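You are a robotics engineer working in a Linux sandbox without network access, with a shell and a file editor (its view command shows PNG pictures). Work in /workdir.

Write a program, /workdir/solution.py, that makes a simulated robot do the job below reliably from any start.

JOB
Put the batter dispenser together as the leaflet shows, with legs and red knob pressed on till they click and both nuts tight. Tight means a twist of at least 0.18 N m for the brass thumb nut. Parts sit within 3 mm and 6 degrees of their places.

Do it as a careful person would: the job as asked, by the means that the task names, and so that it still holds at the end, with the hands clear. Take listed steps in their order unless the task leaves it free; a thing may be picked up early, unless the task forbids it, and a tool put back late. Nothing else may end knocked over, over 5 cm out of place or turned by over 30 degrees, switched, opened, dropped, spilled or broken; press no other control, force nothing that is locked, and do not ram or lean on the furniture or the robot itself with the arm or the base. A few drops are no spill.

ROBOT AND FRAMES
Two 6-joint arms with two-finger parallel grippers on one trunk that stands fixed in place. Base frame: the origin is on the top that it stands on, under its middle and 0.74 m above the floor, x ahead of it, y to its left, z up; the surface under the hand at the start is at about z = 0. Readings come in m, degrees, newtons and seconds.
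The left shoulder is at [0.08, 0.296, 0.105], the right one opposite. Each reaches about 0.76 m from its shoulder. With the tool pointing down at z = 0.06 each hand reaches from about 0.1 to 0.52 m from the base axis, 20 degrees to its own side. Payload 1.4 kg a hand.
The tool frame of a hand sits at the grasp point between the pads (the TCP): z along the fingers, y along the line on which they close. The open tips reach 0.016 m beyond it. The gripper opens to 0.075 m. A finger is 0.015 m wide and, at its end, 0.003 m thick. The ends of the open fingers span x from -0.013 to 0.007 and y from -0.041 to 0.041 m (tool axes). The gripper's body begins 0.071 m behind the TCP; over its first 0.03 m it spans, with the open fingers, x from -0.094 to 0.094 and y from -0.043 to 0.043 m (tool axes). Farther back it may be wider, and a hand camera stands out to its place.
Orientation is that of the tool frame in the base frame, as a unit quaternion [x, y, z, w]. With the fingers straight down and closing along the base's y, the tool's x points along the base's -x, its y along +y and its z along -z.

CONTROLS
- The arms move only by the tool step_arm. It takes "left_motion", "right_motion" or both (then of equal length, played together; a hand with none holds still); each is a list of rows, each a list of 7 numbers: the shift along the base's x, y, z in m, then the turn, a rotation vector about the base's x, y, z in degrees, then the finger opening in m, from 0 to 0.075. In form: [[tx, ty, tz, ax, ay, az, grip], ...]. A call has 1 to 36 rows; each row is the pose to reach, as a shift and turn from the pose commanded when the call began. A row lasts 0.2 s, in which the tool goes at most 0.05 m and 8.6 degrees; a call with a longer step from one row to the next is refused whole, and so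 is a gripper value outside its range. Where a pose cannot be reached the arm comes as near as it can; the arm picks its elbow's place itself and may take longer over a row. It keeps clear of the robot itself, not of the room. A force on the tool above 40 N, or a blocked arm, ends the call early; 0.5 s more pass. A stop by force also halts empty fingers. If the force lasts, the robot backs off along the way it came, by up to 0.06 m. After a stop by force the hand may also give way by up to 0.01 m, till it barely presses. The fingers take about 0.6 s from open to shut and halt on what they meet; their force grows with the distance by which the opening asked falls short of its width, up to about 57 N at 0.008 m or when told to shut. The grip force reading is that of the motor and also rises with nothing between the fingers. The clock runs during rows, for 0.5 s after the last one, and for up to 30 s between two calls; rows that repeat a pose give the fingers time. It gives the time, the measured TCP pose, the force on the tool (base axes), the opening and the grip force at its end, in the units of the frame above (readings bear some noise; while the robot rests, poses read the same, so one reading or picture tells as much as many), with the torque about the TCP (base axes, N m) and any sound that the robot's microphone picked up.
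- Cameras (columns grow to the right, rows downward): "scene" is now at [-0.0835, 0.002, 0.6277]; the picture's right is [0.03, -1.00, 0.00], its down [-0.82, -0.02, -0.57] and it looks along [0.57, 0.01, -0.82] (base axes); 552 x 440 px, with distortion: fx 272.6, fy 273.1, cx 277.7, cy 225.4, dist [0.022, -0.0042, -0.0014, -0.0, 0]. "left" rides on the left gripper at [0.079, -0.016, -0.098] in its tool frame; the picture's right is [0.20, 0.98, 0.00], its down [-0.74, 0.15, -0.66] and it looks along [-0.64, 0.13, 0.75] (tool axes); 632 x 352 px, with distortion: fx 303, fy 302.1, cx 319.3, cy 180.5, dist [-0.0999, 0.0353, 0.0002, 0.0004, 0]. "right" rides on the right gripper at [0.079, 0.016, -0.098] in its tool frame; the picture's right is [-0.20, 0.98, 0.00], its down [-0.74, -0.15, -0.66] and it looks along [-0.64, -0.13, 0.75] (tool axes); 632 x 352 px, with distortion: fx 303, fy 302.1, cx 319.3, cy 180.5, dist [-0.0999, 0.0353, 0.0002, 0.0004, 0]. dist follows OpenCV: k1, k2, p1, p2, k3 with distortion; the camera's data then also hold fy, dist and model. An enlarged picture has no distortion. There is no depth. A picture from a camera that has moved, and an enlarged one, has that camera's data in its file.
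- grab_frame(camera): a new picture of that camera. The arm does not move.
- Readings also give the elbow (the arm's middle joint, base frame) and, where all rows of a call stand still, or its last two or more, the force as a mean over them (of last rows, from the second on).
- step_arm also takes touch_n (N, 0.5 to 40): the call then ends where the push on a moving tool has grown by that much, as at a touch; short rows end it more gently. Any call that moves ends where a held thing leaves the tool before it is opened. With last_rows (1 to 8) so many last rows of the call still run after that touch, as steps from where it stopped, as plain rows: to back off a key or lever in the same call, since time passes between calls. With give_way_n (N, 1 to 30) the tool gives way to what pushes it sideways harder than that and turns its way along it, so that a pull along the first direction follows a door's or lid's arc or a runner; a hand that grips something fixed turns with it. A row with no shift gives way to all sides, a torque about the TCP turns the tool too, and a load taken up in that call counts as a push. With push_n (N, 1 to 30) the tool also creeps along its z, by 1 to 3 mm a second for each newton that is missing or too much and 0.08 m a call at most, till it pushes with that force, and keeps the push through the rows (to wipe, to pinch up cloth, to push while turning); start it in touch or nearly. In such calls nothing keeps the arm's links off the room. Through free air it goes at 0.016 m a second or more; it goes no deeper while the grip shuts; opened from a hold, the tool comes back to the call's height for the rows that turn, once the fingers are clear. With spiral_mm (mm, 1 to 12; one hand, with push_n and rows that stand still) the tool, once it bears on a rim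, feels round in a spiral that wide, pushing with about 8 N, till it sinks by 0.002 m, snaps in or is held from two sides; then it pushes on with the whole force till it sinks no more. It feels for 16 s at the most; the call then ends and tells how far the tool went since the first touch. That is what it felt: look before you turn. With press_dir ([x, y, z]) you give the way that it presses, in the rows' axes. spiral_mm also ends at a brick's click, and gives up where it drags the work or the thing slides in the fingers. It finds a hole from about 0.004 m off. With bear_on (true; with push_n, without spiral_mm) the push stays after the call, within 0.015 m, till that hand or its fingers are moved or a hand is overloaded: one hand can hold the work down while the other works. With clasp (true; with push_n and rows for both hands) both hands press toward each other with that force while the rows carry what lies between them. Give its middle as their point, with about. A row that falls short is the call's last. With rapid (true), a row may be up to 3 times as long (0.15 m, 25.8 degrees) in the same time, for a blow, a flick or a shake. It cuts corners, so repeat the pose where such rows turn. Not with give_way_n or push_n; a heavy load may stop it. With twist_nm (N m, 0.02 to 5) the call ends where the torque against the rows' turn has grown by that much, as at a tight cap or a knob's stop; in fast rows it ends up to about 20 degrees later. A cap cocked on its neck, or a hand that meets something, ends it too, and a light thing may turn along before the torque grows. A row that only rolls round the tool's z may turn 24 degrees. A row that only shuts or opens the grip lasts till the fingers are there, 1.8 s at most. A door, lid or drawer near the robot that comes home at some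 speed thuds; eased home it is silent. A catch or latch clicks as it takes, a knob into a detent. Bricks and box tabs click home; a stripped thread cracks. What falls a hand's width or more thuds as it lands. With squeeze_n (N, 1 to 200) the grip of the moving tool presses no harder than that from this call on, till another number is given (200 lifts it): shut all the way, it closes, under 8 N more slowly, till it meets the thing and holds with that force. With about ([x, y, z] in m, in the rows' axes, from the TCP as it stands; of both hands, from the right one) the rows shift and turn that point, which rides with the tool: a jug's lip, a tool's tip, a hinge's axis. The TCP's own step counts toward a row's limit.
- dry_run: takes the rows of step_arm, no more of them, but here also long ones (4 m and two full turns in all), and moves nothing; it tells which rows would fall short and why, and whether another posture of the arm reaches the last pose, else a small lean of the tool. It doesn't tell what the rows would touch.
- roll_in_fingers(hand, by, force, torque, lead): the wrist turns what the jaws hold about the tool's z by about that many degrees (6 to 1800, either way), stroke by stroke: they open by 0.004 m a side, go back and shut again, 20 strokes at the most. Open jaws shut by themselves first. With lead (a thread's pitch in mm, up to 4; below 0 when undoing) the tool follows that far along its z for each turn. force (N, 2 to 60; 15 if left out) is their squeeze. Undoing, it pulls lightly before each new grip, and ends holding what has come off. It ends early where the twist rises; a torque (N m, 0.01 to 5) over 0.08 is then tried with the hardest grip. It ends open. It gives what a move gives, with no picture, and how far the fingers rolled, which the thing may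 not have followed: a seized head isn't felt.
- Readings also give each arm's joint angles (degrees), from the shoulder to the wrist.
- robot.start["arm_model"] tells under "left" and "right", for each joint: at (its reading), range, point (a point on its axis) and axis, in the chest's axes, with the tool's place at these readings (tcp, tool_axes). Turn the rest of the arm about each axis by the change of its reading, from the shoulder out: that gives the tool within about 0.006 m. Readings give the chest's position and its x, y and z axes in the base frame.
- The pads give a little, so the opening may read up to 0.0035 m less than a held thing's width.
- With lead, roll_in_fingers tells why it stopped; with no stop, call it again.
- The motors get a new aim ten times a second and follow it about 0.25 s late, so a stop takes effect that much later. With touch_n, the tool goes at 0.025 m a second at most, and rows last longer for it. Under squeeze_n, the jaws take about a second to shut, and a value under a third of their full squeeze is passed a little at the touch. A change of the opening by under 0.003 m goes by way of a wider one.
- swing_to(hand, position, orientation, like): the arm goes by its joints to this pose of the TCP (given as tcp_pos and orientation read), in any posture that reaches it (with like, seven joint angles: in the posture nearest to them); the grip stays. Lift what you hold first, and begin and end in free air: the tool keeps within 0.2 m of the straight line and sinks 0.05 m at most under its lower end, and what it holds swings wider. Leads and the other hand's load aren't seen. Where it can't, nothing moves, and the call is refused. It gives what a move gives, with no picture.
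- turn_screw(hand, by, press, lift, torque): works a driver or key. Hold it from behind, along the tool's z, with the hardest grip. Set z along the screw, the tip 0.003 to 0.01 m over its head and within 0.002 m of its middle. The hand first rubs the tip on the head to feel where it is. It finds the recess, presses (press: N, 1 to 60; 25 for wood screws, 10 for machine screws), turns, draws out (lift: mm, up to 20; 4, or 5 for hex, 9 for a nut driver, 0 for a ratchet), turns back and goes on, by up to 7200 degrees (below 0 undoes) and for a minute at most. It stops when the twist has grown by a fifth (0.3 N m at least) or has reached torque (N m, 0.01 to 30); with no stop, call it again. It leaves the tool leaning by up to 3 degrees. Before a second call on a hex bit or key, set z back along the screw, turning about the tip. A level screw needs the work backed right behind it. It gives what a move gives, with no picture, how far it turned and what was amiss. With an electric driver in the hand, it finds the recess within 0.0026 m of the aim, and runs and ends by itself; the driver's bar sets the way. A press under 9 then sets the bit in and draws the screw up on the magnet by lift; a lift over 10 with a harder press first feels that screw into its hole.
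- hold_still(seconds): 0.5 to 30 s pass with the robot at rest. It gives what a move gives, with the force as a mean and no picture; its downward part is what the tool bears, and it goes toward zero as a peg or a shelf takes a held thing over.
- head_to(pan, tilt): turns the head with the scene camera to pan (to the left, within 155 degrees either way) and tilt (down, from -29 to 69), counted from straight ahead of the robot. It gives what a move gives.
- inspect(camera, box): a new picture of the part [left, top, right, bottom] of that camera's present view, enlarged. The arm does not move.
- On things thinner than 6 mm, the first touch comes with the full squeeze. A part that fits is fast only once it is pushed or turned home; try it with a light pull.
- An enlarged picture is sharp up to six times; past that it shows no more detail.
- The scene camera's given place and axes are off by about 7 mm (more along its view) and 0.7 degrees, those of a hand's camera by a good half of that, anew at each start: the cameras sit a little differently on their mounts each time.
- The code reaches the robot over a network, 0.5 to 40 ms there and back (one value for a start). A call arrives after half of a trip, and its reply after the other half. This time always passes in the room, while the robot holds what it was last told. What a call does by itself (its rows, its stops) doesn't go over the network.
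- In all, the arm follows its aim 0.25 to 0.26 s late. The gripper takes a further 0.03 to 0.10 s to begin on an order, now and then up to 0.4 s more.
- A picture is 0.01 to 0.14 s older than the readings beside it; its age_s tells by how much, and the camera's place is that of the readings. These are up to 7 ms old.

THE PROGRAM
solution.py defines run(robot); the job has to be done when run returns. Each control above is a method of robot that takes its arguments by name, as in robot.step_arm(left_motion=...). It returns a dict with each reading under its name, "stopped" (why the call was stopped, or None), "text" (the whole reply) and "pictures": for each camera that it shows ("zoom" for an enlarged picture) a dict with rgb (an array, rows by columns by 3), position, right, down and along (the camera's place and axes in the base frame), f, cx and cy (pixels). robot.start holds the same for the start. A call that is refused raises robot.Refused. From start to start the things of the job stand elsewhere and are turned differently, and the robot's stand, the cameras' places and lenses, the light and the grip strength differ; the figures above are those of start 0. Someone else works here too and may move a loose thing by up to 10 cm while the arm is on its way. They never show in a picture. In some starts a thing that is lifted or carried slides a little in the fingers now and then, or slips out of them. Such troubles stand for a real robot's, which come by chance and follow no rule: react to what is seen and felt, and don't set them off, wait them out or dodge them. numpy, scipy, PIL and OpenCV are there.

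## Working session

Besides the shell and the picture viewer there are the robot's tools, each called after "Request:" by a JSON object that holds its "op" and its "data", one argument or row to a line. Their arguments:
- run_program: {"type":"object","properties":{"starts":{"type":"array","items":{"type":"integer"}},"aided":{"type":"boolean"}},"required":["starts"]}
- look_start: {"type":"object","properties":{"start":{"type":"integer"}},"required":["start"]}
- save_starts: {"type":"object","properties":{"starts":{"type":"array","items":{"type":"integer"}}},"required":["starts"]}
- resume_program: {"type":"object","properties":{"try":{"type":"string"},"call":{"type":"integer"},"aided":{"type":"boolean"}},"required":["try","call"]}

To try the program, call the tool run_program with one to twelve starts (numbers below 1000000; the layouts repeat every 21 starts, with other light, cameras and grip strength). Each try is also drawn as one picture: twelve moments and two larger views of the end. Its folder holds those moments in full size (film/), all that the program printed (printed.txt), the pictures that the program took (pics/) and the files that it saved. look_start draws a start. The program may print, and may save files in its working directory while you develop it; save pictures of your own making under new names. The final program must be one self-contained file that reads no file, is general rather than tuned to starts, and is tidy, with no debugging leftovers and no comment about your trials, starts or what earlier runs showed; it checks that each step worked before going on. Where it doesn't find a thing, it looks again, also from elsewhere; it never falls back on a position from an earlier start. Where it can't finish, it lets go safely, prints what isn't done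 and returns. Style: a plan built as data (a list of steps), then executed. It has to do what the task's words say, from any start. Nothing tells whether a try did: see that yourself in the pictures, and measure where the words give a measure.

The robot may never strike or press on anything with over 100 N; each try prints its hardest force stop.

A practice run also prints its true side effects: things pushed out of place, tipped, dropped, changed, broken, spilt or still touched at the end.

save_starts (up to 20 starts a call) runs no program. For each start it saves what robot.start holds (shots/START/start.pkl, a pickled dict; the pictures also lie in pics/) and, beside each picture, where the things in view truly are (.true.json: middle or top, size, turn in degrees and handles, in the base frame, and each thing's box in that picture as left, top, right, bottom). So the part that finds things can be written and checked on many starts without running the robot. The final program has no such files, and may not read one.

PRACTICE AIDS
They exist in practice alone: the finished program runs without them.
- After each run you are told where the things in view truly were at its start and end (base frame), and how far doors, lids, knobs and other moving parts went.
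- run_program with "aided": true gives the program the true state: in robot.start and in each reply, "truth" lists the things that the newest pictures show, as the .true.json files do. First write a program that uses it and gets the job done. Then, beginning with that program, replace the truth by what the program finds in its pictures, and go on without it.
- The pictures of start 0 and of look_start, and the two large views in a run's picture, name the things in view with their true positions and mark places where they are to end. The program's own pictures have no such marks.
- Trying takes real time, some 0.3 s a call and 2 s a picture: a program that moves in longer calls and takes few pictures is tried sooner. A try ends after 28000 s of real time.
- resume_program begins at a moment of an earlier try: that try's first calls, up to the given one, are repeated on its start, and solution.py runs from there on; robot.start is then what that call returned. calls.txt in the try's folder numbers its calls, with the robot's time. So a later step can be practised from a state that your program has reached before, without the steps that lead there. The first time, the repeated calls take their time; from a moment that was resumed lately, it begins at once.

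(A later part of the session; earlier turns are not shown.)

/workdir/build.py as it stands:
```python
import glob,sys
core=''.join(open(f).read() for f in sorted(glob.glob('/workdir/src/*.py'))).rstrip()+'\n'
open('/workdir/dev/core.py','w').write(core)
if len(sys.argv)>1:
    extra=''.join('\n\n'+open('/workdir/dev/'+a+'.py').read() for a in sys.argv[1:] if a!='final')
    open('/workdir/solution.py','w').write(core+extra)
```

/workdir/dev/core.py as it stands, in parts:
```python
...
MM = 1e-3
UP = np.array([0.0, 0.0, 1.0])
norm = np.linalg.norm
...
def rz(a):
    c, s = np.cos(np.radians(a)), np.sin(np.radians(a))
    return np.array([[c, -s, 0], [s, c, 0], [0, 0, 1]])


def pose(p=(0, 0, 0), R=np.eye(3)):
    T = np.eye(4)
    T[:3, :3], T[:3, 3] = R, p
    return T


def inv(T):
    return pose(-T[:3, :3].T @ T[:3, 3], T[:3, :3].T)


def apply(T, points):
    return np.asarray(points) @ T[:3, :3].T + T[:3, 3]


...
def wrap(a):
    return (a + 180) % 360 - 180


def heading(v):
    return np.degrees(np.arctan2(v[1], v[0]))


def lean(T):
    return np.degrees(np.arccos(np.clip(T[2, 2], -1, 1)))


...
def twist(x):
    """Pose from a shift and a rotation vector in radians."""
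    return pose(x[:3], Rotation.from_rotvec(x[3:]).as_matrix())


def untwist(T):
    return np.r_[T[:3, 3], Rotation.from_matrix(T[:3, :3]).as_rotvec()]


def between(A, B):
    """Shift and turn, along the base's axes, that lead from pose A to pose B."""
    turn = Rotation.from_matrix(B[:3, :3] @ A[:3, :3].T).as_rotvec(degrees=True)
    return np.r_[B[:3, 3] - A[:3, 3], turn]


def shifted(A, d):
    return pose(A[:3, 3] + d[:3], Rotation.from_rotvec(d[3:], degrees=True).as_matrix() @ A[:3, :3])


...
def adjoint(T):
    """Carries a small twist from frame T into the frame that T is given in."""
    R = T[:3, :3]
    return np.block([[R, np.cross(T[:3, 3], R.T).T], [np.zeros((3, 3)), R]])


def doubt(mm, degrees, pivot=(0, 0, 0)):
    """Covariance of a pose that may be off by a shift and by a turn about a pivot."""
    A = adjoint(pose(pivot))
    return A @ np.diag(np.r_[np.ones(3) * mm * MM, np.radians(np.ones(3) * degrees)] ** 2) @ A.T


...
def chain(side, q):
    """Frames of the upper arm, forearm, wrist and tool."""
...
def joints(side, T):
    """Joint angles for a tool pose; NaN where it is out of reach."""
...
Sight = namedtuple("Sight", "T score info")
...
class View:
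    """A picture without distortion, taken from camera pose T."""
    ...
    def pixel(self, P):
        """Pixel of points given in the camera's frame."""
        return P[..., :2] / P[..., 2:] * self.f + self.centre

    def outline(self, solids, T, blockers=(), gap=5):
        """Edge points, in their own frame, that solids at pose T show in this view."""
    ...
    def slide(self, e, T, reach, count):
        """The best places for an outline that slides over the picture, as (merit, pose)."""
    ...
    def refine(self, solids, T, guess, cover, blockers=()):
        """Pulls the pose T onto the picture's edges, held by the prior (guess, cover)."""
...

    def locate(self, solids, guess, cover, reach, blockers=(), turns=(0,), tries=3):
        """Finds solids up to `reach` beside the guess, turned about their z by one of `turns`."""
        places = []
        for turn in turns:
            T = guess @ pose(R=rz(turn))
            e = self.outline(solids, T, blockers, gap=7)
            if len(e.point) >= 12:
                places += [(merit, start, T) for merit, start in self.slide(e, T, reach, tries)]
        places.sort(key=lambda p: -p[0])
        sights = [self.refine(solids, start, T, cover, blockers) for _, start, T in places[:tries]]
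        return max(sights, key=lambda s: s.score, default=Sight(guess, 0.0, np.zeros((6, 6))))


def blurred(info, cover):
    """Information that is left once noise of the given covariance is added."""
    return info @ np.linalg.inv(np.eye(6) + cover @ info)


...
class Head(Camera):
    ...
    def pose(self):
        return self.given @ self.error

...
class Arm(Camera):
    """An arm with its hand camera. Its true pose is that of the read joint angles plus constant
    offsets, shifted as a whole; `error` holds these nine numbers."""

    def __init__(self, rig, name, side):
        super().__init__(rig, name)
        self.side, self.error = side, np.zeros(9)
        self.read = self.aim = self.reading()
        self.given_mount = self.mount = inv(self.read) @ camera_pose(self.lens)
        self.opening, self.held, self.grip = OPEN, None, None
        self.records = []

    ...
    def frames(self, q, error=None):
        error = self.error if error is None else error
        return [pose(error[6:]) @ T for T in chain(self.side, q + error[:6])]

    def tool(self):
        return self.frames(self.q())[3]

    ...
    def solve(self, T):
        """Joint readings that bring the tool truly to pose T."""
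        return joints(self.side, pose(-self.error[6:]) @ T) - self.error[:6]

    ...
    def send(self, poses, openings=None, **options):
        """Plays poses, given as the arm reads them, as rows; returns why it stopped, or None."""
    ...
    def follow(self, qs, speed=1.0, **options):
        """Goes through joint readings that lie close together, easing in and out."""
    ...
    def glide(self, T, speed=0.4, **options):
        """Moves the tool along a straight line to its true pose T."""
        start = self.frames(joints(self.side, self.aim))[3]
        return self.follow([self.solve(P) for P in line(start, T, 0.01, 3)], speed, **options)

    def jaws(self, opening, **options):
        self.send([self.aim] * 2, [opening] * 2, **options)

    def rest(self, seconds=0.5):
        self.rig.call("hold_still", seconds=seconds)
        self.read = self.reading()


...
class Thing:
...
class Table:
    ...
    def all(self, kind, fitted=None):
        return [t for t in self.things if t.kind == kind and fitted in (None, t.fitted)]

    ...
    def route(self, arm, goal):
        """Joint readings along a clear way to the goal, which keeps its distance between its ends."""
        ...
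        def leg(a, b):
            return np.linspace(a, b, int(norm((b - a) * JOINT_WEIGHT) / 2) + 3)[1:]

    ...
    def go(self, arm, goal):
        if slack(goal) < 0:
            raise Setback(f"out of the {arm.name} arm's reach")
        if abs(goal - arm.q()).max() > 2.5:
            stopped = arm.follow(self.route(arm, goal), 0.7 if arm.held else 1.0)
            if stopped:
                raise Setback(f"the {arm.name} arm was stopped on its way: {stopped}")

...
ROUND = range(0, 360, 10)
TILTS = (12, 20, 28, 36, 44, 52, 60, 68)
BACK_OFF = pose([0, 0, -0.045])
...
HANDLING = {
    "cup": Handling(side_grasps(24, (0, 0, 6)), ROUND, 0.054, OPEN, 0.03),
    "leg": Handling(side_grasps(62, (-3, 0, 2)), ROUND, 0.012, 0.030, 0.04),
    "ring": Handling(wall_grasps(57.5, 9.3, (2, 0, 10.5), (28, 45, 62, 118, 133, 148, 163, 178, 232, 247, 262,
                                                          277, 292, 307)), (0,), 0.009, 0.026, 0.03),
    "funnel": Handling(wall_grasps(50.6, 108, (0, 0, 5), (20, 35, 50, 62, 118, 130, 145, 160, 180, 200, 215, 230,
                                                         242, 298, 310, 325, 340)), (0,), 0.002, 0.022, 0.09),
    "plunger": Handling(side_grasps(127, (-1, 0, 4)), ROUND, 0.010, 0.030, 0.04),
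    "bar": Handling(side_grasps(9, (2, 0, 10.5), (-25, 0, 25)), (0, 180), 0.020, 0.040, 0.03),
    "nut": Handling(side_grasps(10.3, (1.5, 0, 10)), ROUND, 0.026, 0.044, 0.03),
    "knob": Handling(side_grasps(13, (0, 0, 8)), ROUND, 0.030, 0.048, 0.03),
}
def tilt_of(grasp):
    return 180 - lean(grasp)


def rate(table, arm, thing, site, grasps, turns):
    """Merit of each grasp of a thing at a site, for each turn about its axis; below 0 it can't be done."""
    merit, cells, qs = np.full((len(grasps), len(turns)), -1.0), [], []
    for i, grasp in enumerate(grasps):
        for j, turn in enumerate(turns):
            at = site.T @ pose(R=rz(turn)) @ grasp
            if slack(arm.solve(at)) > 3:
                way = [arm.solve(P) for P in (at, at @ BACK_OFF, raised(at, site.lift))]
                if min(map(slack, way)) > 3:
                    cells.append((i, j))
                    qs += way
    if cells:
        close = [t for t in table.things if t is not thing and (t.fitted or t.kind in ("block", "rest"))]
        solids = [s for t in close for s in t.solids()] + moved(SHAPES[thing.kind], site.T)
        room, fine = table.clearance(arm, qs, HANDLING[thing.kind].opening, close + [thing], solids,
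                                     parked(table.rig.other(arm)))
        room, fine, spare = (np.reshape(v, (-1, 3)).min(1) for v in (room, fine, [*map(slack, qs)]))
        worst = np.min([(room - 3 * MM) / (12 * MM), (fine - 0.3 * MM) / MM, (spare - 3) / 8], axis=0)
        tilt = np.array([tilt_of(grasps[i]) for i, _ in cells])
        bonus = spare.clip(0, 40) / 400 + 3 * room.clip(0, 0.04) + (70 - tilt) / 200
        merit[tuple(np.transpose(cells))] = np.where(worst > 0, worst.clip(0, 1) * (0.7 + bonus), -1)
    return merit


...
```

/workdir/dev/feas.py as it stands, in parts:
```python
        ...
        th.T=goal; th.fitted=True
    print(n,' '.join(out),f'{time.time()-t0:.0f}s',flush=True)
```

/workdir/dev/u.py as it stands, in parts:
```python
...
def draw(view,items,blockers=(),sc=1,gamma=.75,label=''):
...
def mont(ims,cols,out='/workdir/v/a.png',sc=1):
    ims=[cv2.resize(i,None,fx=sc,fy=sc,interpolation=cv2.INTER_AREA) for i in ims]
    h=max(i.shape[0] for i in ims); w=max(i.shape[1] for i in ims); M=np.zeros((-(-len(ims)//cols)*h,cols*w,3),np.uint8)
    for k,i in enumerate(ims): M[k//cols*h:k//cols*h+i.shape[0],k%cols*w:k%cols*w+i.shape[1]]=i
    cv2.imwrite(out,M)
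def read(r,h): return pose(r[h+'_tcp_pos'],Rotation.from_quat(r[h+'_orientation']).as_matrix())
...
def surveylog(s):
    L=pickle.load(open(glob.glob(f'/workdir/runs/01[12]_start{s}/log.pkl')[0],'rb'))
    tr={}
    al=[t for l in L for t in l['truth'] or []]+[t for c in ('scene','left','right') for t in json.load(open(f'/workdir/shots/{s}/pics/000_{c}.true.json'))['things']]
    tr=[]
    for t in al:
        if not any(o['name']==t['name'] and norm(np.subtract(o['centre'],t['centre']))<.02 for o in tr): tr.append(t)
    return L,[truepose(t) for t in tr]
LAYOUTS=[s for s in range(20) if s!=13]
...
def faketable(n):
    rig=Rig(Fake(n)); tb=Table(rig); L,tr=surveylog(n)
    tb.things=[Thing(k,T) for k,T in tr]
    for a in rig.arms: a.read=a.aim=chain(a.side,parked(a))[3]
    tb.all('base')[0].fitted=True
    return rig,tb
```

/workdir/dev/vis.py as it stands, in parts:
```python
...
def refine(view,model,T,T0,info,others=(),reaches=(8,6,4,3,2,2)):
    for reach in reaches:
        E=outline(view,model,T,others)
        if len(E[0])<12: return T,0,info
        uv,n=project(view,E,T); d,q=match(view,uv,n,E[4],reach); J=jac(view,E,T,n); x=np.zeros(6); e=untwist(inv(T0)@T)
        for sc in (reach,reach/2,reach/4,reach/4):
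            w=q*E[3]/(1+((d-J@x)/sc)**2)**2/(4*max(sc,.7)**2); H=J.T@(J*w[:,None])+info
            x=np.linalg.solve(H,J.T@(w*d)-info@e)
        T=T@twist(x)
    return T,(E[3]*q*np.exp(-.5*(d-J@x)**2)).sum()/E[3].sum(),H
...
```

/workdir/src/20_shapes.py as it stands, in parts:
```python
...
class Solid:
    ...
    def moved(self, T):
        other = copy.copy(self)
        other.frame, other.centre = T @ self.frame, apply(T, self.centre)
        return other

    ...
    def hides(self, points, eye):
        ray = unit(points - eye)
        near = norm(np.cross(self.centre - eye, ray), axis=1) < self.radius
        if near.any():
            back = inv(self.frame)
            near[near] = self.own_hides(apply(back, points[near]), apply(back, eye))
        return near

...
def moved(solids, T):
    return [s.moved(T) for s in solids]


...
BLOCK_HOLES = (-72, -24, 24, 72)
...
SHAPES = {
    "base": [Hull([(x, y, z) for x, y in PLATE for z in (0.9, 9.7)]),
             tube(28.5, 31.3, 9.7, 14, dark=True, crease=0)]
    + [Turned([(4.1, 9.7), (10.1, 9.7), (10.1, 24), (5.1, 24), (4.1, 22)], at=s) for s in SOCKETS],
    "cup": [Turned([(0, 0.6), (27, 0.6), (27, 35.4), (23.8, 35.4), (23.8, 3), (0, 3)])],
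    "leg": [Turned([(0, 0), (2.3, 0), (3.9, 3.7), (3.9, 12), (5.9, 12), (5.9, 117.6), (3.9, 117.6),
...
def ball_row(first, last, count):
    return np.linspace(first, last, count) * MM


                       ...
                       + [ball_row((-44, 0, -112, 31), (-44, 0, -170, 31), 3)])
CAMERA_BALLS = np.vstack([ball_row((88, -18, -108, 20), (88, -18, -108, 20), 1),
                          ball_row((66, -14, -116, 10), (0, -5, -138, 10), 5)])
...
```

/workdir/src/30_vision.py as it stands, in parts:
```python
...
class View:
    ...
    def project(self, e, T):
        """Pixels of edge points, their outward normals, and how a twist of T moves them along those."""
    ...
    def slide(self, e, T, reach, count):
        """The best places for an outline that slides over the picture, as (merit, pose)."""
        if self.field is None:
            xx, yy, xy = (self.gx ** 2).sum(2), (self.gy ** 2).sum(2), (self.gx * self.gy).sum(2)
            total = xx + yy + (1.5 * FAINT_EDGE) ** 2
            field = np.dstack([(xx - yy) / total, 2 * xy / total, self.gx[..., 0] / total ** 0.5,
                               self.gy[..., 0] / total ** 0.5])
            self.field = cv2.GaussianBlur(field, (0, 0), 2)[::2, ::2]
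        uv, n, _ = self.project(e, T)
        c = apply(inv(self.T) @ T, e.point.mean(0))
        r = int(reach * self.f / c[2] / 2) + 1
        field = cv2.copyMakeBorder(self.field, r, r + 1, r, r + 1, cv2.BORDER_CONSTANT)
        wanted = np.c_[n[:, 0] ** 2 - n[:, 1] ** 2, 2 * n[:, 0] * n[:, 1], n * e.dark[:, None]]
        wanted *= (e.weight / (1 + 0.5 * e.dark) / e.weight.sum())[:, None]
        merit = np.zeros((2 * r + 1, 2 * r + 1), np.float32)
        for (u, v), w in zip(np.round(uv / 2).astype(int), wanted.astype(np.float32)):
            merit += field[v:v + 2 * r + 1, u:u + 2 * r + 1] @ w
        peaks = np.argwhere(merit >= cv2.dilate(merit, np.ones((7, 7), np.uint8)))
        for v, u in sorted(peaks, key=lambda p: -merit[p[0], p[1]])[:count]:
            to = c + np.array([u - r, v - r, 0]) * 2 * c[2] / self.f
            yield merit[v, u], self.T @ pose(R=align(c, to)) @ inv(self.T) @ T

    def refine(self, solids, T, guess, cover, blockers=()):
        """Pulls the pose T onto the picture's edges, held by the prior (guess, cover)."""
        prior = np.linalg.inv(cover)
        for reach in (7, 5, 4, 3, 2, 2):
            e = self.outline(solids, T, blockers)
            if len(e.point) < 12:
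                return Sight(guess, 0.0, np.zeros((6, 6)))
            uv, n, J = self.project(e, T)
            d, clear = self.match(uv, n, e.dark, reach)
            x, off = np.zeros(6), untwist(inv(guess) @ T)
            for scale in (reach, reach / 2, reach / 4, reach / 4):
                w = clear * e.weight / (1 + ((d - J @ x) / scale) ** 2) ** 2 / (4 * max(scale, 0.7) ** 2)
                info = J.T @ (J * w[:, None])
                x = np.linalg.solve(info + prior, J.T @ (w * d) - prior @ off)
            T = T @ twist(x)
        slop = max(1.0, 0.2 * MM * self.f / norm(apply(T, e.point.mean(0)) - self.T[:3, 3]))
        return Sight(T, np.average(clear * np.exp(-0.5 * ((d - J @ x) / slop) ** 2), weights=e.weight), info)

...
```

```bash
cd /workdir && python3 - <<'E'
s=open('src/20_shapes.py').read()
s=s.replace("ball_row((88, -18, -108, 20), (88, -18, -108, 20), 1)","ball_row((79, -16, -98, 13), (88, -18, -109, 14), 2)")
open('src/20_shapes.py','w').write(s)

s=open('src/30_vision.py').read()
a=s.index('    def locate('); b=s.index('def blurred')
s=s[:a]+'''    def locate(self, solids, guesses, cover, reach, blockers=(), tries=3):
        """Finds solids up to `reach` beside one of the guessed poses."""
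        places = []
        for T in guesses:
            e = self.outline(solids, T, blockers, gap=7)
            if len(e.point) >= 12:
                places += [(merit, start, T) for merit, start in self.slide(e, T, reach, tries)]
        places.sort(key=lambda p: -p[0])
        sights = [self.refine(solids, start, T, cover, blockers) for _, start, T in places[:tries]]
        return max(sights, key=lambda s: s.score, default=Sight(guesses[0], 0.0, np.zeros((6, 6))))

    def floor(self, T, height=0.0):
        """Pose T stood upright and slid along the line of sight to the given height."""
        eye, ray = self.T[:3, 3], T[:3, 3] - self.T[:3, 3]
        return pose(eye + ray * (height - eye[2]) / ray[2], rz(heading(T[:3, 0])))


def turned(T, angles):
    return [T @ pose(R=rz(a)) for a in angles]


def carried(cover, T):
    """A covariance given in frame T, as seen from the frame that T is given in."""
    return adjoint(T) @ cover @ adjoint(T).T


'''+s[b:]
open('src/30_vision.py','w').write(s)

s=open('src/40_robot.py').read()
s=s.replace('''offsets, shifted as a whole; `error` holds these nine numbers."""''','''offsets, shifted as a whole; `error` holds these nine numbers, `local` what they miss just here."""''')
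s=s.replace("self.side, self.error = side, np.zeros(9)","self.side, self.error, self.local = side, np.zeros(9), pose()")
s=s.replace('''        return [pose(error[6:]) @ T for T in chain(self.side, q + error[:6])]''','''        shift = self.local @ pose(error[6:])
        return [shift @ T for T in chain(self.side, q + error[:6])]''')
s=s.replace("joints(self.side, pose(-self.error[6:]) @ T)","joints(self.side, inv(self.local @ pose(self.error[6:])) @ T)")
s=s.replace('''    def jaws(self''','''    def shift(self, T, speed=0.25, **options):
        """Like glide, but keeps the offset by which the soft arm now stands beside its aim."""
        aimed = self.frames(joints(self.side, self.aim))[3]
        return self.glide(shifted(aimed, between(self.tool(), T)), speed, **options)

    def settle(self, T, within=0.5 * MM):
        """Corrects the aim until the tool has come to rest at T."""
        for _ in range(5):
            off = between(self.tool(), T)
            if norm(off[:3]) < within and norm(off[3:]) < 0.5:
                break
            self.send([shifted(self.aim, 0.9 * off)] * 3)

    def jaws(self''')
open('src/40_robot.py','w').write(s)

s=open('src/50_table.py').read()
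s=s.replace('''            stopped = arm.follow(self.route(arm, goal), 0.7 if arm.held else 1.0)
''','''            stopped = arm.follow(self.route(arm, goal), 0.7 if arm.held else 1.0)
            arm.local = pose()
''')
open('src/50_table.py','w').write(s)

s=open('src/60_grasps.py').read()
s=s.replace("TILTS = (12, 20, 28, 36, 44, 52, 60, 68)","TILTS = (-24, -12, 0, 12, 20, 28, 34, 40, 45, 49, 54, 60, 68)")
s=s.replace("ROUND, 0.012, 0.030, 0.04)","ROUND, 0.012, 0.024, 0.03)").replace("ROUND, 0.010, 0.030, 0.04)","ROUND, 0.010, 0.024, 0.035)")
s=s.replace("OPEN, 0.03)","OPEN, 0.015)").replace("0.026, 0.03),","0.026, 0.02),").replace("0.040, 0.03)","0.040, 0.015)").replace("0.044, 0.03)","0.044, 0.015)").replace("0.048, 0.03)","0.048, 0.015)")
s=s.replace("    return 180 - lean(grasp)","    return np.degrees(np.arctan2(-grasp[2, 0], -grasp[2, 2]))")
s=s.replace("(70 - tilt) / 200","(70 - abs(tilt - 10)) / 200")
open('src/60_grasps.py','w').write(s)
E
cat > src/70_survey.py <<'E'
# ---------------------------------------------------------------- finding things

# Colours as bounds on brightness, red over green and green over blue (logarithms, less the table's).
COLOURS = {
    "red": ((-9, 0.4, -9), (9, 9, 9)),
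    "brass": ((-9, -0.05, 0.3), (9, 0.35, 9)),
    "teal": ((-9, -9, -9), (9, -0.4, 9)),
    "grey": ((-0.65, -0.3, -0.5), (9, -0.075, -0.1)),
    "dark": ((-9, -0.3, -9), (-0.6, 0.2, 0.25)),
}
# How a thing shows from above: a band of colour round a short line, at some height (millimetres).
Mark = namedtuple("Mark", "colour height line inner outer turns width count")
MARKS = {
    "base": Mark("grey", 10, 0, 0, 85, ROUND, 250, 1),
    "block": Mark("red", 27, 0, 0, 9, ROUND, 360, 1),
    "rest": Mark("teal", 25, 0, 0, 40, (0,), 260, 1),
    "ring": Mark("dark", 8, 0, 52, 63, ROUND, 200, 1),
    "cup": Mark("grey", 20, 0, 0, 28, (0,), 100, 1),
    "bar": Mark("dark", 7, 62, 0, 10, (-7, 0, 7), 190, 1),
    "nut": Mark("brass", 9, 0, 0, 12, (0,), 70, 2),
    "knob": Mark("red", 14, 0, 0, 14, (0,), 70, 1),
}
CELL = 2.5 * MM
GRID = np.stack(np.meshgrid(np.arange(-0.04, 0.72, CELL), np.arange(-0.8, 0.8, CELL), indexing="ij"), axis=2)
LEGS_IN_BLOCK = [pose([x * MM, 0, 10 * MM]) for x in BLOCK_HOLES[:3]]
PLUNGER_IN_BLOCK = pose([BLOCK_HOLES[3] * MM, 0, 4 * MM])
ON_TABLE = doubt((15, 15, 5), (0.5, 0.5, 8))
SEEN = 0.42


def from_above(view, height):
    """The view's colours on the level grid at a height; NaN where the view doesn't reach."""
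    c = apply(inv(view.T), np.dstack([GRID, np.full(GRID.shape[:2], height)]))
    uv = np.where(c[..., 2:] > 0.02, view.pixel(c), -9).astype(np.float32)
    r, g, b = cv2.split(np.log(view.rgb.astype(np.float32) + 8))
    return cv2.remap(np.dstack([(r + g + b) / 3, r - g, g - b]), uv[..., 0], uv[..., 1], cv2.INTER_LINEAR,
                     borderValue=(np.nan,) * 3)


def likeness(view, mark):
    """How much each cell of the grid looks like the middle of a mark, and at which turn."""
    colours = from_above(view, mark.height * MM)
    middle = (abs(GRID[..., 0] - 0.3) < 0.25) & (abs(GRID[..., 1]) < 0.35) & ~np.isnan(colours[..., 0])
    colours -= np.median(colours[middle], axis=0)
    low, high = COLOURS[mark.colour]
    mask = ((colours > low) & (colours < high)).all(2).astype(np.float32)
    ticks = np.arange(-50, 51) * CELL / MM
    turns, maps = range(0, 180, 10) if mark.line else (0,), []
    for turn in turns:
        x, y = np.moveaxis(np.stack(np.meshgrid(ticks, ticks, indexing="ij"), axis=2) @ rz(turn)[:2, :2], 2, 0)
        d = np.hypot((abs(x) - mark.line).clip(0), y)
        out = np.maximum(d - mark.outer, mark.inner - d)
        band, flank = out <= 0, (out > 5 + mark.outer / 6) & (out < 18 + mark.outer / 6)
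        maps.append(cv2.filter2D(mask, -1, band / band.sum() - flank / flank.sum()))
    return np.max(maps, axis=0), np.array(turns)[np.argmax(maps, axis=0)]


def hidden(point, eye, blockers):
    return any(s.hides(np.array([point]), eye)[0] for s in blockers)


class Survey:
    """Keeps the table's list of things up to date."""

    def __init__(self, table):
        self.table, self.head = table, table.rig.head

    def sweep(self, camera, view, kinds):
        """Forgets things that have left their places in this view, and looks for those that are missing."""
        table = self.table
        for kind in kinds:
            mark = MARKS[kind]
            if len(table.all(kind, True)) == mark.count:
                continue
            like, turns = likeness(view, mark)
            for thing in table.all(kind, False):
                self.confirm(view, thing, like)
            blockers = table.blockers(camera)
            peaks = np.argwhere((like >= cv2.dilate(like, np.ones((13, 13), np.uint8))) & (like > 0.22))
            spots = [(np.r_[GRID[i, j], mark.height * MM], turns[i, j])
                     for i, j in sorted(peaks, key=lambda p: -like[p[0], p[1]])[:40]]
            for point, turn in [s for s in spots if not hidden(s[0], view.T[:3, 3], blockers)][:4 + mark.count]:
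                fresh = all(norm(t.T[:2, 3] - point[:2]) > 0.02 for t in table.all(kind))
                if fresh and len(table.all(kind)) < mark.count:
                    self.examine(camera, kind, point, turn)

    def confirm(self, view, thing, like):
        """Forgets a loose thing whose mark is plainly missing from its place."""
        table = self.table
        riders = [t for t in table.things if not t.fitted and RIDES_ON.get(t.kind) == thing.kind]
        if thing.kind == "block" and not table.all("plunger", False):
            return
        point = (thing.T @ PLUNGER_IN_BLOCK if thing.kind == "block" else thing.T)[:3, 3] + 0.02 * UP
        uv = view.pixel(apply(inv(view.T), point))
        blockers = table.blockers(self.head, [thing, *riders])
        sides = [point + MARKS[thing.kind].outer * MM * rz(a)[0] for a in (0, 90, 180, 270)]
        if (uv < 10).any() or (uv > view.size - 10).any() or any(hidden(p, view.T[:3, 3], blockers) for p in sides):
            return
        near = norm(GRID - point[:2], axis=2) < (0.06 if thing.kind == "rest" else 0.012)
        if near.any() and like[near].max() < 0.2:
            table.things = [t for t in table.things if t is not thing and t not in riders]

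    def examine(self, camera, kind, point, turn):
        """Takes a close look at a spot and lists the thing if it is there."""
        table, mark = self.table, MARKS[kind]
        view = camera.look(point, mark.width * MM)
        solids, origin = SHAPES[kind], pose()
        if kind == "block":
            origin = pose([-BLOCK_HOLES[3] * MM, 0, 0])
            solids = moved(solids, origin) + moved(SHAPES["plunger"], origin @ PLUNGER_IN_BLOCK)
        guesses = turned(pose(point * [1, 1, 0], rz(turn)), mark.turns)
        reach = 0.012 + mark.outer * MM * (1 if kind == "rest" else 0.15)
        sight = view.locate(solids, guesses, ON_TABLE, reach, table.blockers(camera), tries=5)
        if sight.score < SEEN:
            return
        thing = Thing(kind, view.floor(sight.T) @ origin)
        table.things.append(thing)
        if kind == "base":
            thing.fitted = True
            self.level_head(view, sight, thing.T)
        elif kind == "block":
            self.list_rods(view, thing)
            self.find_leaflet()
        elif kind == "rest" and not table.all("funnel"):
            self.list_funnel(camera, thing)

    def level_head(self, view, sight, T):
        """Corrects the scene camera's pose so that the base stands level on the table."""
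        cover = carried(doubt((5, 5, 7), 0.5), inv(sight.T) @ view.T)
        free = doubt((100, 100, 0.3), (0.05, 0.05, 10))
        gain = cover @ np.linalg.inv(cover + free + np.linalg.inv(sight.info) * 4)
        step = sight.T @ twist(gain @ untwist(inv(sight.T) @ T)) @ inv(sight.T)
        self.head.error = inv(self.head.given) @ step @ view.T
        self.table.all("base")[0].T = pose((step @ sight.T)[:3, 3] * [1, 1, 0], T[:3, :3])

    def list_rods(self, view, block):
        table = self.table
        if not table.all("plunger"):
            table.things.append(Thing("plunger", block.T @ PLUNGER_IN_BLOCK))
        legs = [Thing("leg", block.T @ T) for T in LEGS_IN_BLOCK]
        missing = 3 - len(table.all("leg"))
        if 0 < missing < 3:
            cover = doubt(2, (3, 3, 0.1))
            legs.sort(key=lambda leg: -view.locate(SHAPES["leg"], [leg.T], cover, 0.006, block.solids()).score)
        table.things += legs[:missing]

    def list_funnel(self, camera, rest):
        view = camera.look(rest.T[:3, 3] + 0.09 * UP, 0.3)
        cover = doubt(5, (1, 1, 8))
        sight = view.locate(SHAPES["funnel"], turned(rest.T, ROUND), cover, 0.01, self.table.blockers(camera), tries=6)
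        if sight.score > SEEN:
            self.table.things.append(Thing("funnel", pose(rest.T[:3, 3], rz(heading(sight.T[:3, 0])))))

    def find_leaflet(self):
        """The leaflet stands somewhere behind the block, facing the robot."""
        table = self.table
        behind = table.all("block")[0].T[:3, 3] + [0.18, 0.07, 0]
        view = self.head.look(behind + 0.1 * UP, 0.8)
        guesses = [pose(behind + [0, y, 0], rz(-90 + turn)) for y in (-0.1, 0, 0.1) for turn in (-5, 0, 5)]
        sight = view.locate(SHAPES["leaflet"], guesses, doubt((60, 60, 5), (0.5, 0.5, 5)), 0.07, tries=6)
        if sight.score > SEEN:
            table.things = [t for t in table.things if t.kind != "leaflet"] + [Thing("leaflet", view.floor(sight.T))]


RIDES_ON = {"leg": "block", "plunger": "block", "funnel": "rest"}


E
python3 build.py && cd dev && cat > tsurvey.py <<'E'
from u import *
import core
for n in [int(a) for a in sys.argv[1:]] or LAYOUTS:
    rig,tb=faketable(n); truth=tb.things; tb.things=[]; L,_=surveylog(n); t0=time.time()
    head=rig.head; head.given=L[0]['T']; calls=[]
    def look(point,width):
        best=None
        for l in L:
            v=View.__new__(View); v.f=l['pic']['f']; v.centre=np.array([l['pic']['cx'],l['pic']['cy']]); T=l['T']@head.error
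            c=apply(inv(T),point); uv=v.pixel(c); m=min(*uv,*(np.array([552,440])-uv))*c[2]/v.f
            k=min(m/(width*.33),1)*10+v.f/1000
            if best is None or k>best[0]: best=(k,l,T)
        head.given=best[1]['T']
        return View(best[1]['pic'],best[2])
    head.look=look
    ol=View.locate
    def loc(self,solids,*a,**k):
        s=ol(self,solids,*a,**k); calls.append(round(float(s.score),2)); return s
    View.locate=loc
    sv=Survey(tb); rec={}
    for k in MARKS:
        calls.clear(); sv.sweep(head,View(L[0]['pic'],L[0]['T']@head.error),[k]); rec[k]=list(calls)
    View.locate=ol
    out=[]
    for t in truth:
        c=tb.all(t.kind)
        if not c: out.append(t.kind+' MISSING'); continue
        f=min(c,key=lambda f:norm(f.T[:2,3]-t.T[:2,3])); d=norm(f.T[:2,3]-t.T[:2,3])*1e3; y=wrap(heading(f.T[:3,0])-heading(t.T[:3,0]))
        if t.kind=='bar': y=wrap(2*y)/2
        if d>15 or (abs(y)>3 and t.kind in('base','ring','bar','block','funnel','leaflet')): out.append(f'{t.kind} {d:.0f}mm {y:.0f}d')
    print(n,out,' '.join(k[:3]+str(v).replace(' ','').replace('0.','') for k,v in rec.items()),f'{time.time()-t0:.0f}s',flush=True)
E
(python3 tsurvey.py 0 1 2 3 4 5 6 7 8 9 > /tmp/a.txt 2>&1 & python3 tsurvey.py 10 11 12 14 15 16 17 18 19 > /tmp/b.txt 2>&1; wait; cat /tmp/a.txt /tmp/b.txt)
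```

```text
0 ['funnel MISSING', 'plunger 16mm -0d', 'leg 15mm -0d', 'leg 15mm -0d', 'leg 15mm -0d', 'knob 16mm -143d', 'block 15mm -0d', 'rest 16mm 117d', 'leaflet 19mm -0d'] bas[69] blo[67,89] res[46,4] rin[64] cup[82] bar[87] nut[55,54] kno[61] 5s
1 [] bas[75] blo[62,9] res[47,58] rin[63] cup[08,82] bar[88] nut[6,59] kno[79] 6s
2 ['funnel MISSING', 'rest MISSING', 'leaflet 15mm 1d'] bas[59] blo[7,79] res[22] rin[61] cup[83] bar[84] nut[62,54] kno[77] 4s
3 ['knob MISSING'] bas[67] blo[45,91] res[5,57] rin[6] cup[83] bar[87] nut[53] kno[0] 6s
4 ['funnel 13mm -4d'] bas[64] blo[61,9] res[45,44] rin[64] cup[82] bar[84] nut[46,44] kno[56] 6s
5 ['cup 15mm 141d', 'ring 16mm 1d', 'funnel MISSING', 'plunger MISSING', 'leg MISSING', 'leg MISSING', 'leg MISSING', 'block MISSING', 'leaflet MISSING'] bas[74] blo[35,12,15,16,15] res[46,42] rin[71] cup[8] bar[87] nut[48,49] kno[68] 8s
6 ['funnel 5mm -4d'] bas[72] blo[64,91] res[48,45] rin[62] cup[82] bar[84] nut[56,54] kno[64] 6s
7 ['base 20mm 0d', 'cup 20mm -17d', 'ring 17mm 0d', 'funnel 17mm -0d', 'plunger 18mm 0d', 'bar 18mm 0d', 'leg 19mm 0d', 'leg 19mm 0d', 'leg 18mm 0d', 'nut 18mm 95d', 'nut 17mm 144d', 'knob 17mm -137d', 'block 19mm 0d', 'rest 17mm 81d', 'leaflet 20mm 0d'] bas[67] blo[44,88] res[47,55] rin[66] cup[8] bar[91] nut[55,52] kno[61] 6s
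8 ['funnel MISSING', 'plunger MISSING', 'leg MISSING', 'leg MISSING', 'leg MISSING', 'rest MISSING', 'block MISSING', 'leaflet MISSING'] bas[62] blo[2,32,27,23,27] res[42] rin[6] cup[78] bar[78] nut[46,45] kno[58] 8s
9 ['base 19mm -0d', 'cup 21mm -50d', 'ring 19mm -1d', 'funnel MISSING', 'plunger 23mm -1d', 'bar 22mm -1d', 'leg 22mm -1d', 'leg 22mm -1d', 'leg 22mm -1d', 'nut 21mm 3d', 'nut 20mm -14d', 'knob 19mm -38d', 'block 22mm -1d', 'rest 23mm 117d', 'leaflet 25mm -0d'] bas[71] blo[66,89] res[44,34] rin[65] cup[78] bar[84] nut[47,44] kno[56] 5s
10 ['funnel MISSING', 'nut 244mm 72d', 'rest MISSING'] bas[64] blo[62,88] res[41] rin[58] cup[8] bar[82] nut[4,4,46] kno[7] 5s
11 ['base 18mm -1d', 'cup 16mm -42d', 'ring 17mm -1d', 'funnel MISSING', 'plunger 16mm -1d', 'bar 20mm -0d', 'leg 17mm -1d', 'leg 16mm -1d', 'leg 17mm -1d', 'nut 20mm -107d', 'nut 195mm -63d', 'knob 19mm 118d', 'block 17mm -1d', 'rest 20mm 87d', 'leaflet 16mm -0d'] bas[62] blo[61,9] res[49,39] rin[63] cup[83] bar[8] nut[55] kno[67] 5s
12 [] bas[74] blo[63,9] res[48,52] rin[64] cup[81] bar[83] nut[48,45] kno[68] 6s
14 [] bas[69] blo[67,92] res[46,57] rin[65] cup[87] bar[82] nut[55,58] kno[64] 6s
15 ['funnel MISSING', 'rest MISSING'] bas[6] blo[56,9] res[37] rin[61] cup[77] bar[86] nut[44,49] kno[6] 5s
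16 [] bas[71] blo[66,89] res[48,57] rin[64] cup[17,83] bar[88] nut[55,54] kno[57] 6s
17 ['knob MISSING'] bas[7] blo[7,91] res[5,58] rin[63] cup[84] bar[91] nut[51,5] kno[0] 6s
18 ['leaflet 16mm -1d'] bas[71] blo[63,9] res[48,59] rin[66] cup[85] bar[91] nut[58,54] kno[6] 7s
19 ['base 16mm 0d', 'cup 16mm 147d', 'funnel 18mm 0d', 'plunger 18mm -7d', 'bar 17mm 0d', 'leg 16mm -7d', 'leg 15mm -7d', 'nut 18mm -167d', 'nut 17mm 117d', 'knob 18mm -161d', 'rest 17mm 64d', 'block 15mm -7d'] bas[73] blo[43,89] res[48,55] rin[62] cup[82] bar[85] nut[58,64] kno[9] 7s
```

```bash
cd /workdir/dev && cat > t1.py <<'E'
from u import *
ims=[]
for n,kinds in ((5,'block rest nut'),(19,'block funnel nut'),(10,'block funnel nut'),(8,'block funnel knob')):
    L,tr=surveylog(n)
    for k in kinds.split():
        T=[T for kk,T in tr if kk==k][0]; p=T[:3,3]+UP*(.07 if k in('funnel','rest') else .01)
        def m(l):
            c=apply(inv(l['T']),p); uv=c[:2]/c[2]*l['pic']['f']+[l['pic']['cx'],l['pic']['cy']]; return min(*uv,*(np.array([552,440])-uv))
        l=max([l for l in L if l['tag']=='tile'],key=m); v=View(l['pic'],l['T'])
        s=v.locate(SHAPES[k],[T],doubt((15,15,5),(.5,.5,1)),.03)
        sc=5 if k in('nut','knob') else 2 if k!='block' else 1.5
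        im=draw(v,[(SHAPES[k],s.T)],sc=sc); c=(v.pixel(apply(inv(v.T)@s.T@inv(T),p))*sc).astype(int)
        im=cv2.copyMakeBorder(im,250,250,250,250,0)[c[1]+70:c[1]+430,c[0]+20:c[0]+480].copy(); cv2.putText(im,f'{n} {k} {s.score:.2f}',(3,16),0,.55,(0,255,255),1); ims.append(im)
mont(ims,3)
E
python3 t1.py
```

```text
(no output)
```

View /workdir/v/a.png

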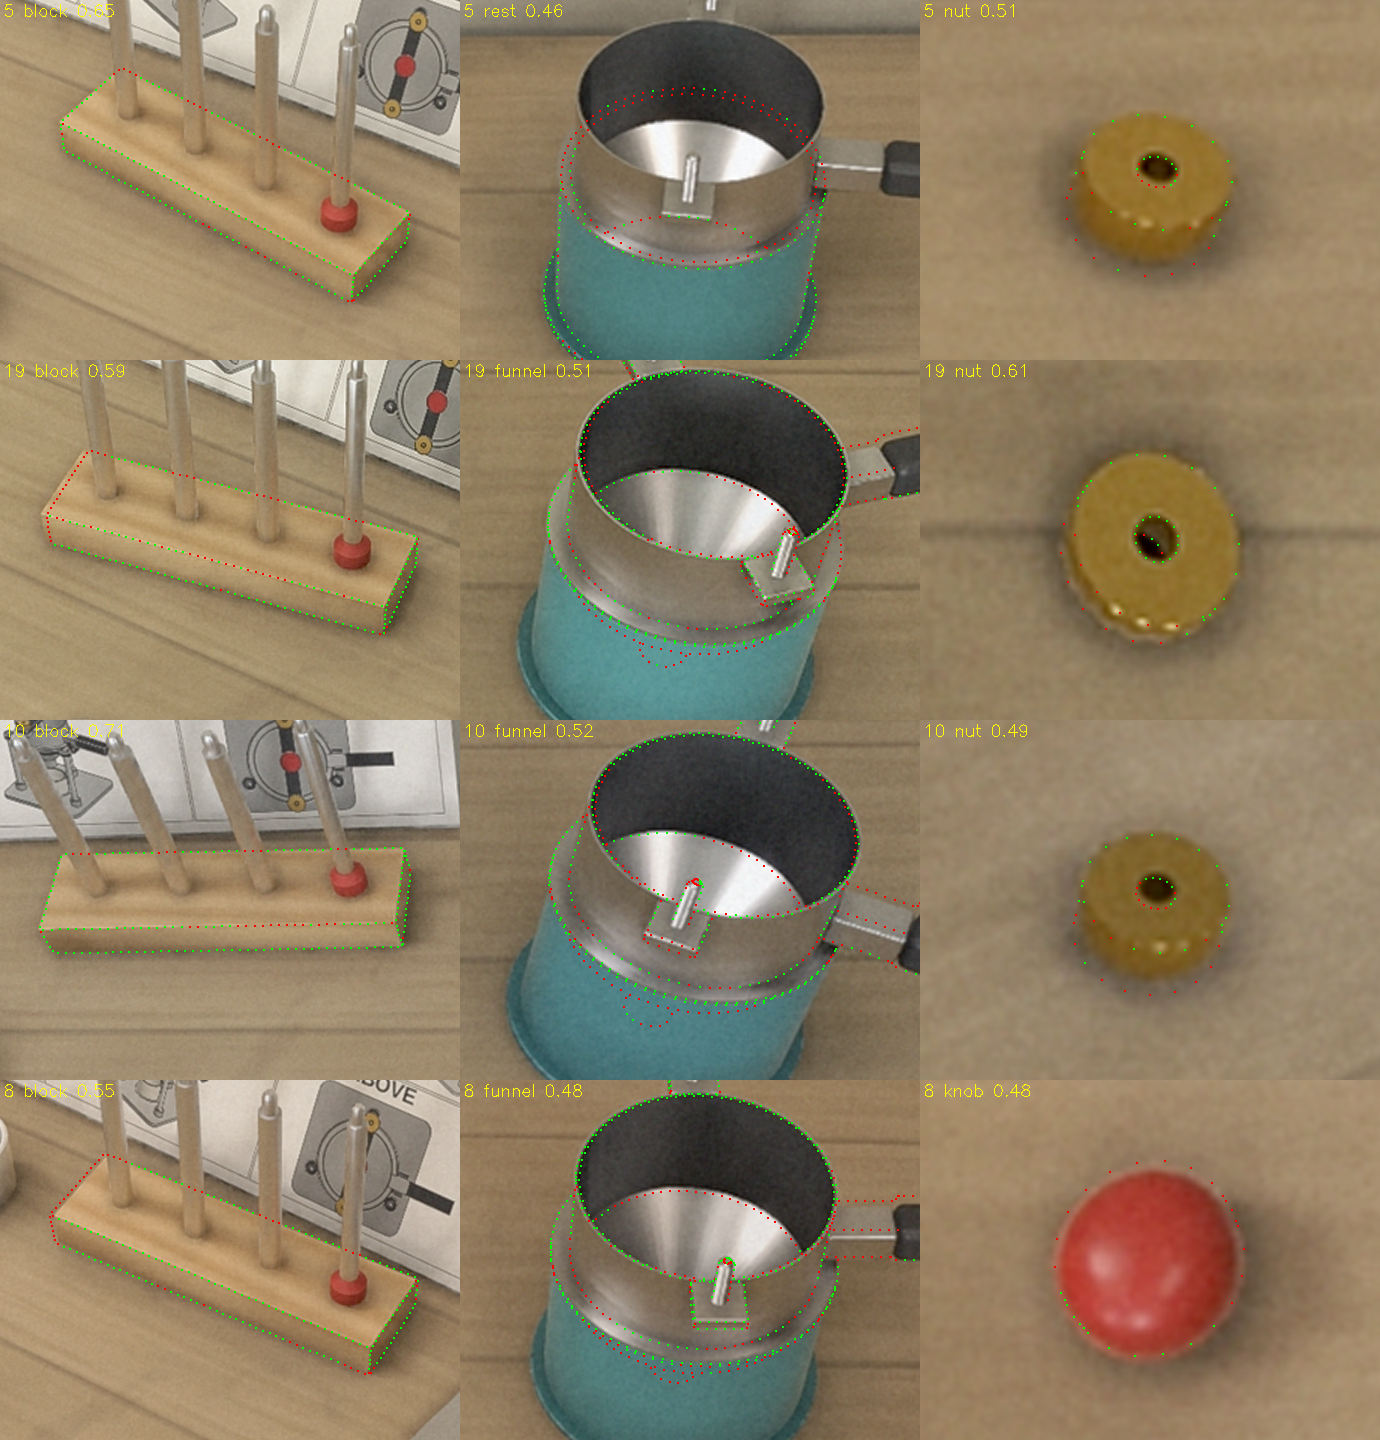

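```bash
cd /workdir && python3 - <<'E'
s=open('src/30_vision.py').read()
a=s.index('    def locate('); b=s.index('    def floor')
s=s[:a]+'''    def shrunk(self, factor):
        rgb = cv2.resize(self.rgb, None, fx=1 / factor, fy=1 / factor, interpolation=cv2.INTER_AREA)
        cx, cy = (self.centre + 0.5) / factor - 0.5
        return View({"rgb": rgb, "f": self.f / factor, "cx": cx, "cy": cy}, self.T)

    def locate(self, solids, guesses, cover, reach, blockers=(), tries=3):
        """Finds solids up to `reach` beside one of the guessed poses, first in a coarse picture."""
        nothing = Sight(guesses[0], 0.0, np.zeros((6, 6)))
        uv = self.project(self.outline(solids, guesses[0], blockers), guesses[0])[0]
        if len(uv) < 12:
            return nothing
        coarse, places = self.shrunk(np.clip(round(norm(uv - uv.mean(0), axis=1).max() / 70), 1, 3)), []
        for T in guesses:
            e = coarse.outline(solids, T, blockers, gap=3)
            if len(e.point) >= 12:
                places += [(merit, start, T) for merit, start in coarse.slide(e, T, reach, tries)]
        places.sort(key=lambda p: -p[0])
        rough = [(coarse.refine(solids, start, T, cover, blockers, (5, 3, 2), 3), T) for _, start, T in places[:tries]]
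        rough.sort(key=lambda p: -p[0].score)
        sights = [self.refine(solids, start.T, T, cover, blockers) for start, T in rough[:2]]
        return max(sights, key=lambda s: s.score, default=nothing)

'''+s[b:]
s=s.replace("def refine(self, solids, T, guess, cover, blockers=()):","def refine(self, solids, T, guess, cover, blockers=(), reaches=(6, 4, 3, 2, 2), gap=5):")
s=s.replace("for reach in (7, 5, 4, 3, 2, 2):\n            e = self.outline(solids, T, blockers)","for reach in reaches:\n            e = self.outline(solids, T, blockers, gap)")
s=s.replace("cv2.GaussianBlur(field, (0, 0), 2)","cv2.GaussianBlur(field, (0, 0), 1.5)")
open('src/30_vision.py','w').write(s)
s=open('src/70_survey.py').read()
s=s.replace('''        guesses = turned(pose(point * [1, 1, 0]''','''        elif kind == "rest" and not table.all("funnel"):
            solids = solids + SHAPES["funnel"][:1]
        guesses = turned(pose(point * [1, 1, 0]''')
s=s.replace('''0.01, self.table.blockers(camera), tries=6)''','''0.006, self.table.blockers(camera), tries=6)''')
s=s.replace("SEEN = 0.42","SEEN = 0.36")
open('src/70_survey.py','w').write(s)
E
python3 build.py; cd dev; python3 - <<'E'
s=open('tsurvey.py').read()
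s=s.replace("    out=[]\n","    out=[]; W=[t for t in truth if t.kind=='base'][0].T@inv(tb.all('base')[0].T)\n    for f in tb.things: f.T=W@f.T\n").replace("d>15","d>7")
open('tsurvey.py','w').write(s)
E
(python3 tsurvey.py 0 1 2 3 4 5 6 7 8 9 > /tmp/a.txt 2>&1 & python3 tsurvey.py 10 11 12 14 15 16 17 18 19 > /tmp/b.txt 2>&1; wait; cat /tmp/a.txt /tmp/b.txt)
```

```text
0 ['cup 8mm -159d', 'leaflet 7mm -0d'] bas[69] blo[67,89] res[68,39] rin[64] cup[82] bar[87] nut[55,54] kno[61] 6s
1 [] bas[75] blo[62,9] res[7,58] rin[63] cup[09,82] bar[88] nut[6,59] kno[75] 6s
2 ['leaflet 17mm -1d'] bas[56] blo[68,62] res[67,51] rin[61] cup[81] bar[83] nut[62,56] kno[81] 5s
3 ['knob MISSING'] bas[67] blo[45,91] res[71,56] rin[59] cup[83] bar[87] nut[53] kno[17] 5s
4 ['cup 8mm 6d', 'nut 7mm -160d'] bas[64] blo[61,9] res[7,57] rin[64] cup[82] bar[84] nut[46,44] kno[56] 6s
5 ['cup 8mm 141d', 'ring 9mm 1d', 'plunger MISSING', 'leg MISSING', 'leg MISSING', 'leg MISSING', 'block MISSING', 'leaflet MISSING'] bas[74] blo[35,1,15,16,15] res[72,42] rin[71] cup[8] bar[87] nut[48,49] kno[68] 8s
6 [] bas[72] blo[64,91] res[7,58] rin[62] cup[82] bar[84] nut[56,54] kno[64] 6s
7 ['cup 8mm -17d', 'ring 9mm -0d'] bas[67] blo[44,88] res[73,55] rin[66] cup[8] bar[91] nut[55,51] kno[61] 5s
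8 [] bas[62] blo[19,43,88] res[66,51] rin[6] cup[78] bar[78] nut[47,45] kno[55] 6s
9 ['cup 12mm -50d', 'funnel MISSING', 'nut 10mm -14d'] bas[71] blo[66,89] res[67,34] rin[65] cup[78] bar[84] nut[47,44] kno[57] 5s
10 [] bas[64] blo[62,88] res[6,58] rin[58] cup[8] bar[82] nut[4,46] kno[7] 6s
11 ['cup 10mm -41d', 'nut 197mm -62d'] bas[62] blo[6,9] res[73,39] rin[63] cup[83] bar[8] nut[55] kno[67] 6s
12 [] bas[74] blo[63,9] res[76,52] rin[64] cup[81] bar[83] nut[49,45] kno[68] 6s
14 [] bas[69] blo[67,92] res[7,57] rin[65] cup[87] bar[82] nut[55,58] kno[64] 6s
15 [] bas[6] blo[57,9] res[66,55] rin[61] cup[77] bar[86] nut[44,48] kno[6] 7s
16 ['nut 8mm -140d'] bas[71] blo[66,89] res[71,57] rin[64] cup[15,83] bar[88] nut[55,54] kno[57] 7s
17 ['knob MISSING'] bas[7] blo[7,91] res[72,57] rin[63] cup[84] bar[91] nut[49,5] kno[0] 6s
18 [] bas[71] blo[62,9] res[74,59] rin[66] cup[85] bar[91] nut[59,54] kno[6] 4s
19 ['cup 10mm 147d', 'leg 16mm -8d', 'leg 10mm -8d', 'block 7mm -8d'] bas[73] blo[43,89] res[73,55] rin[62] cup[82] bar[85] nut[58,64] kno[9] 5s
```

```bash
cd /workdir/dev && cat > t1.py <<'E'
from u import *
ims=[]
for n in (5,19,3,7):
    L,tr=surveylog(n); k='block'
    T=[T for kk,T in tr if kk==k][0]; p=(T@PLUNGER_IN_BLOCK)[:3,3]
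    def m(l):
        c=apply(inv(l['T']),p); uv=c[:2]/c[2]*l['pic']['f']+[l['pic']['cx'],l['pic']['cy']]; return min(*uv,*(np.array([552,440])-uv))
    l=max([l for l in L if l['tag']=='tile'],key=m); v=View(l['pic'],l['T'])
    origin=pose([-.072,0,0]); so=moved(SHAPES[k],origin)+moved(SHAPES['plunger'],origin@PLUNGER_IN_BLOCK)
    s0=v.locate(so,[T@inv(origin)],ON_TABLE,.03)
    s=v.locate(so,turned(pose(s0.T[:3,3]),ROUND),ON_TABLE,.013,tries=5)
    s2=v.locate(so,turned(pose(s0.T[:3,3]),range(0,360,5)),ON_TABLE,.013,tries=5)
    ims.append(draw(v,[(so,s.T)],label=f'{n} {s0.score:.2f} {s.score:.2f} {s2.score:.2f}'))
mont(ims,4,sc=.8)
E
python3 t1.py
```

```text
(no output)
```

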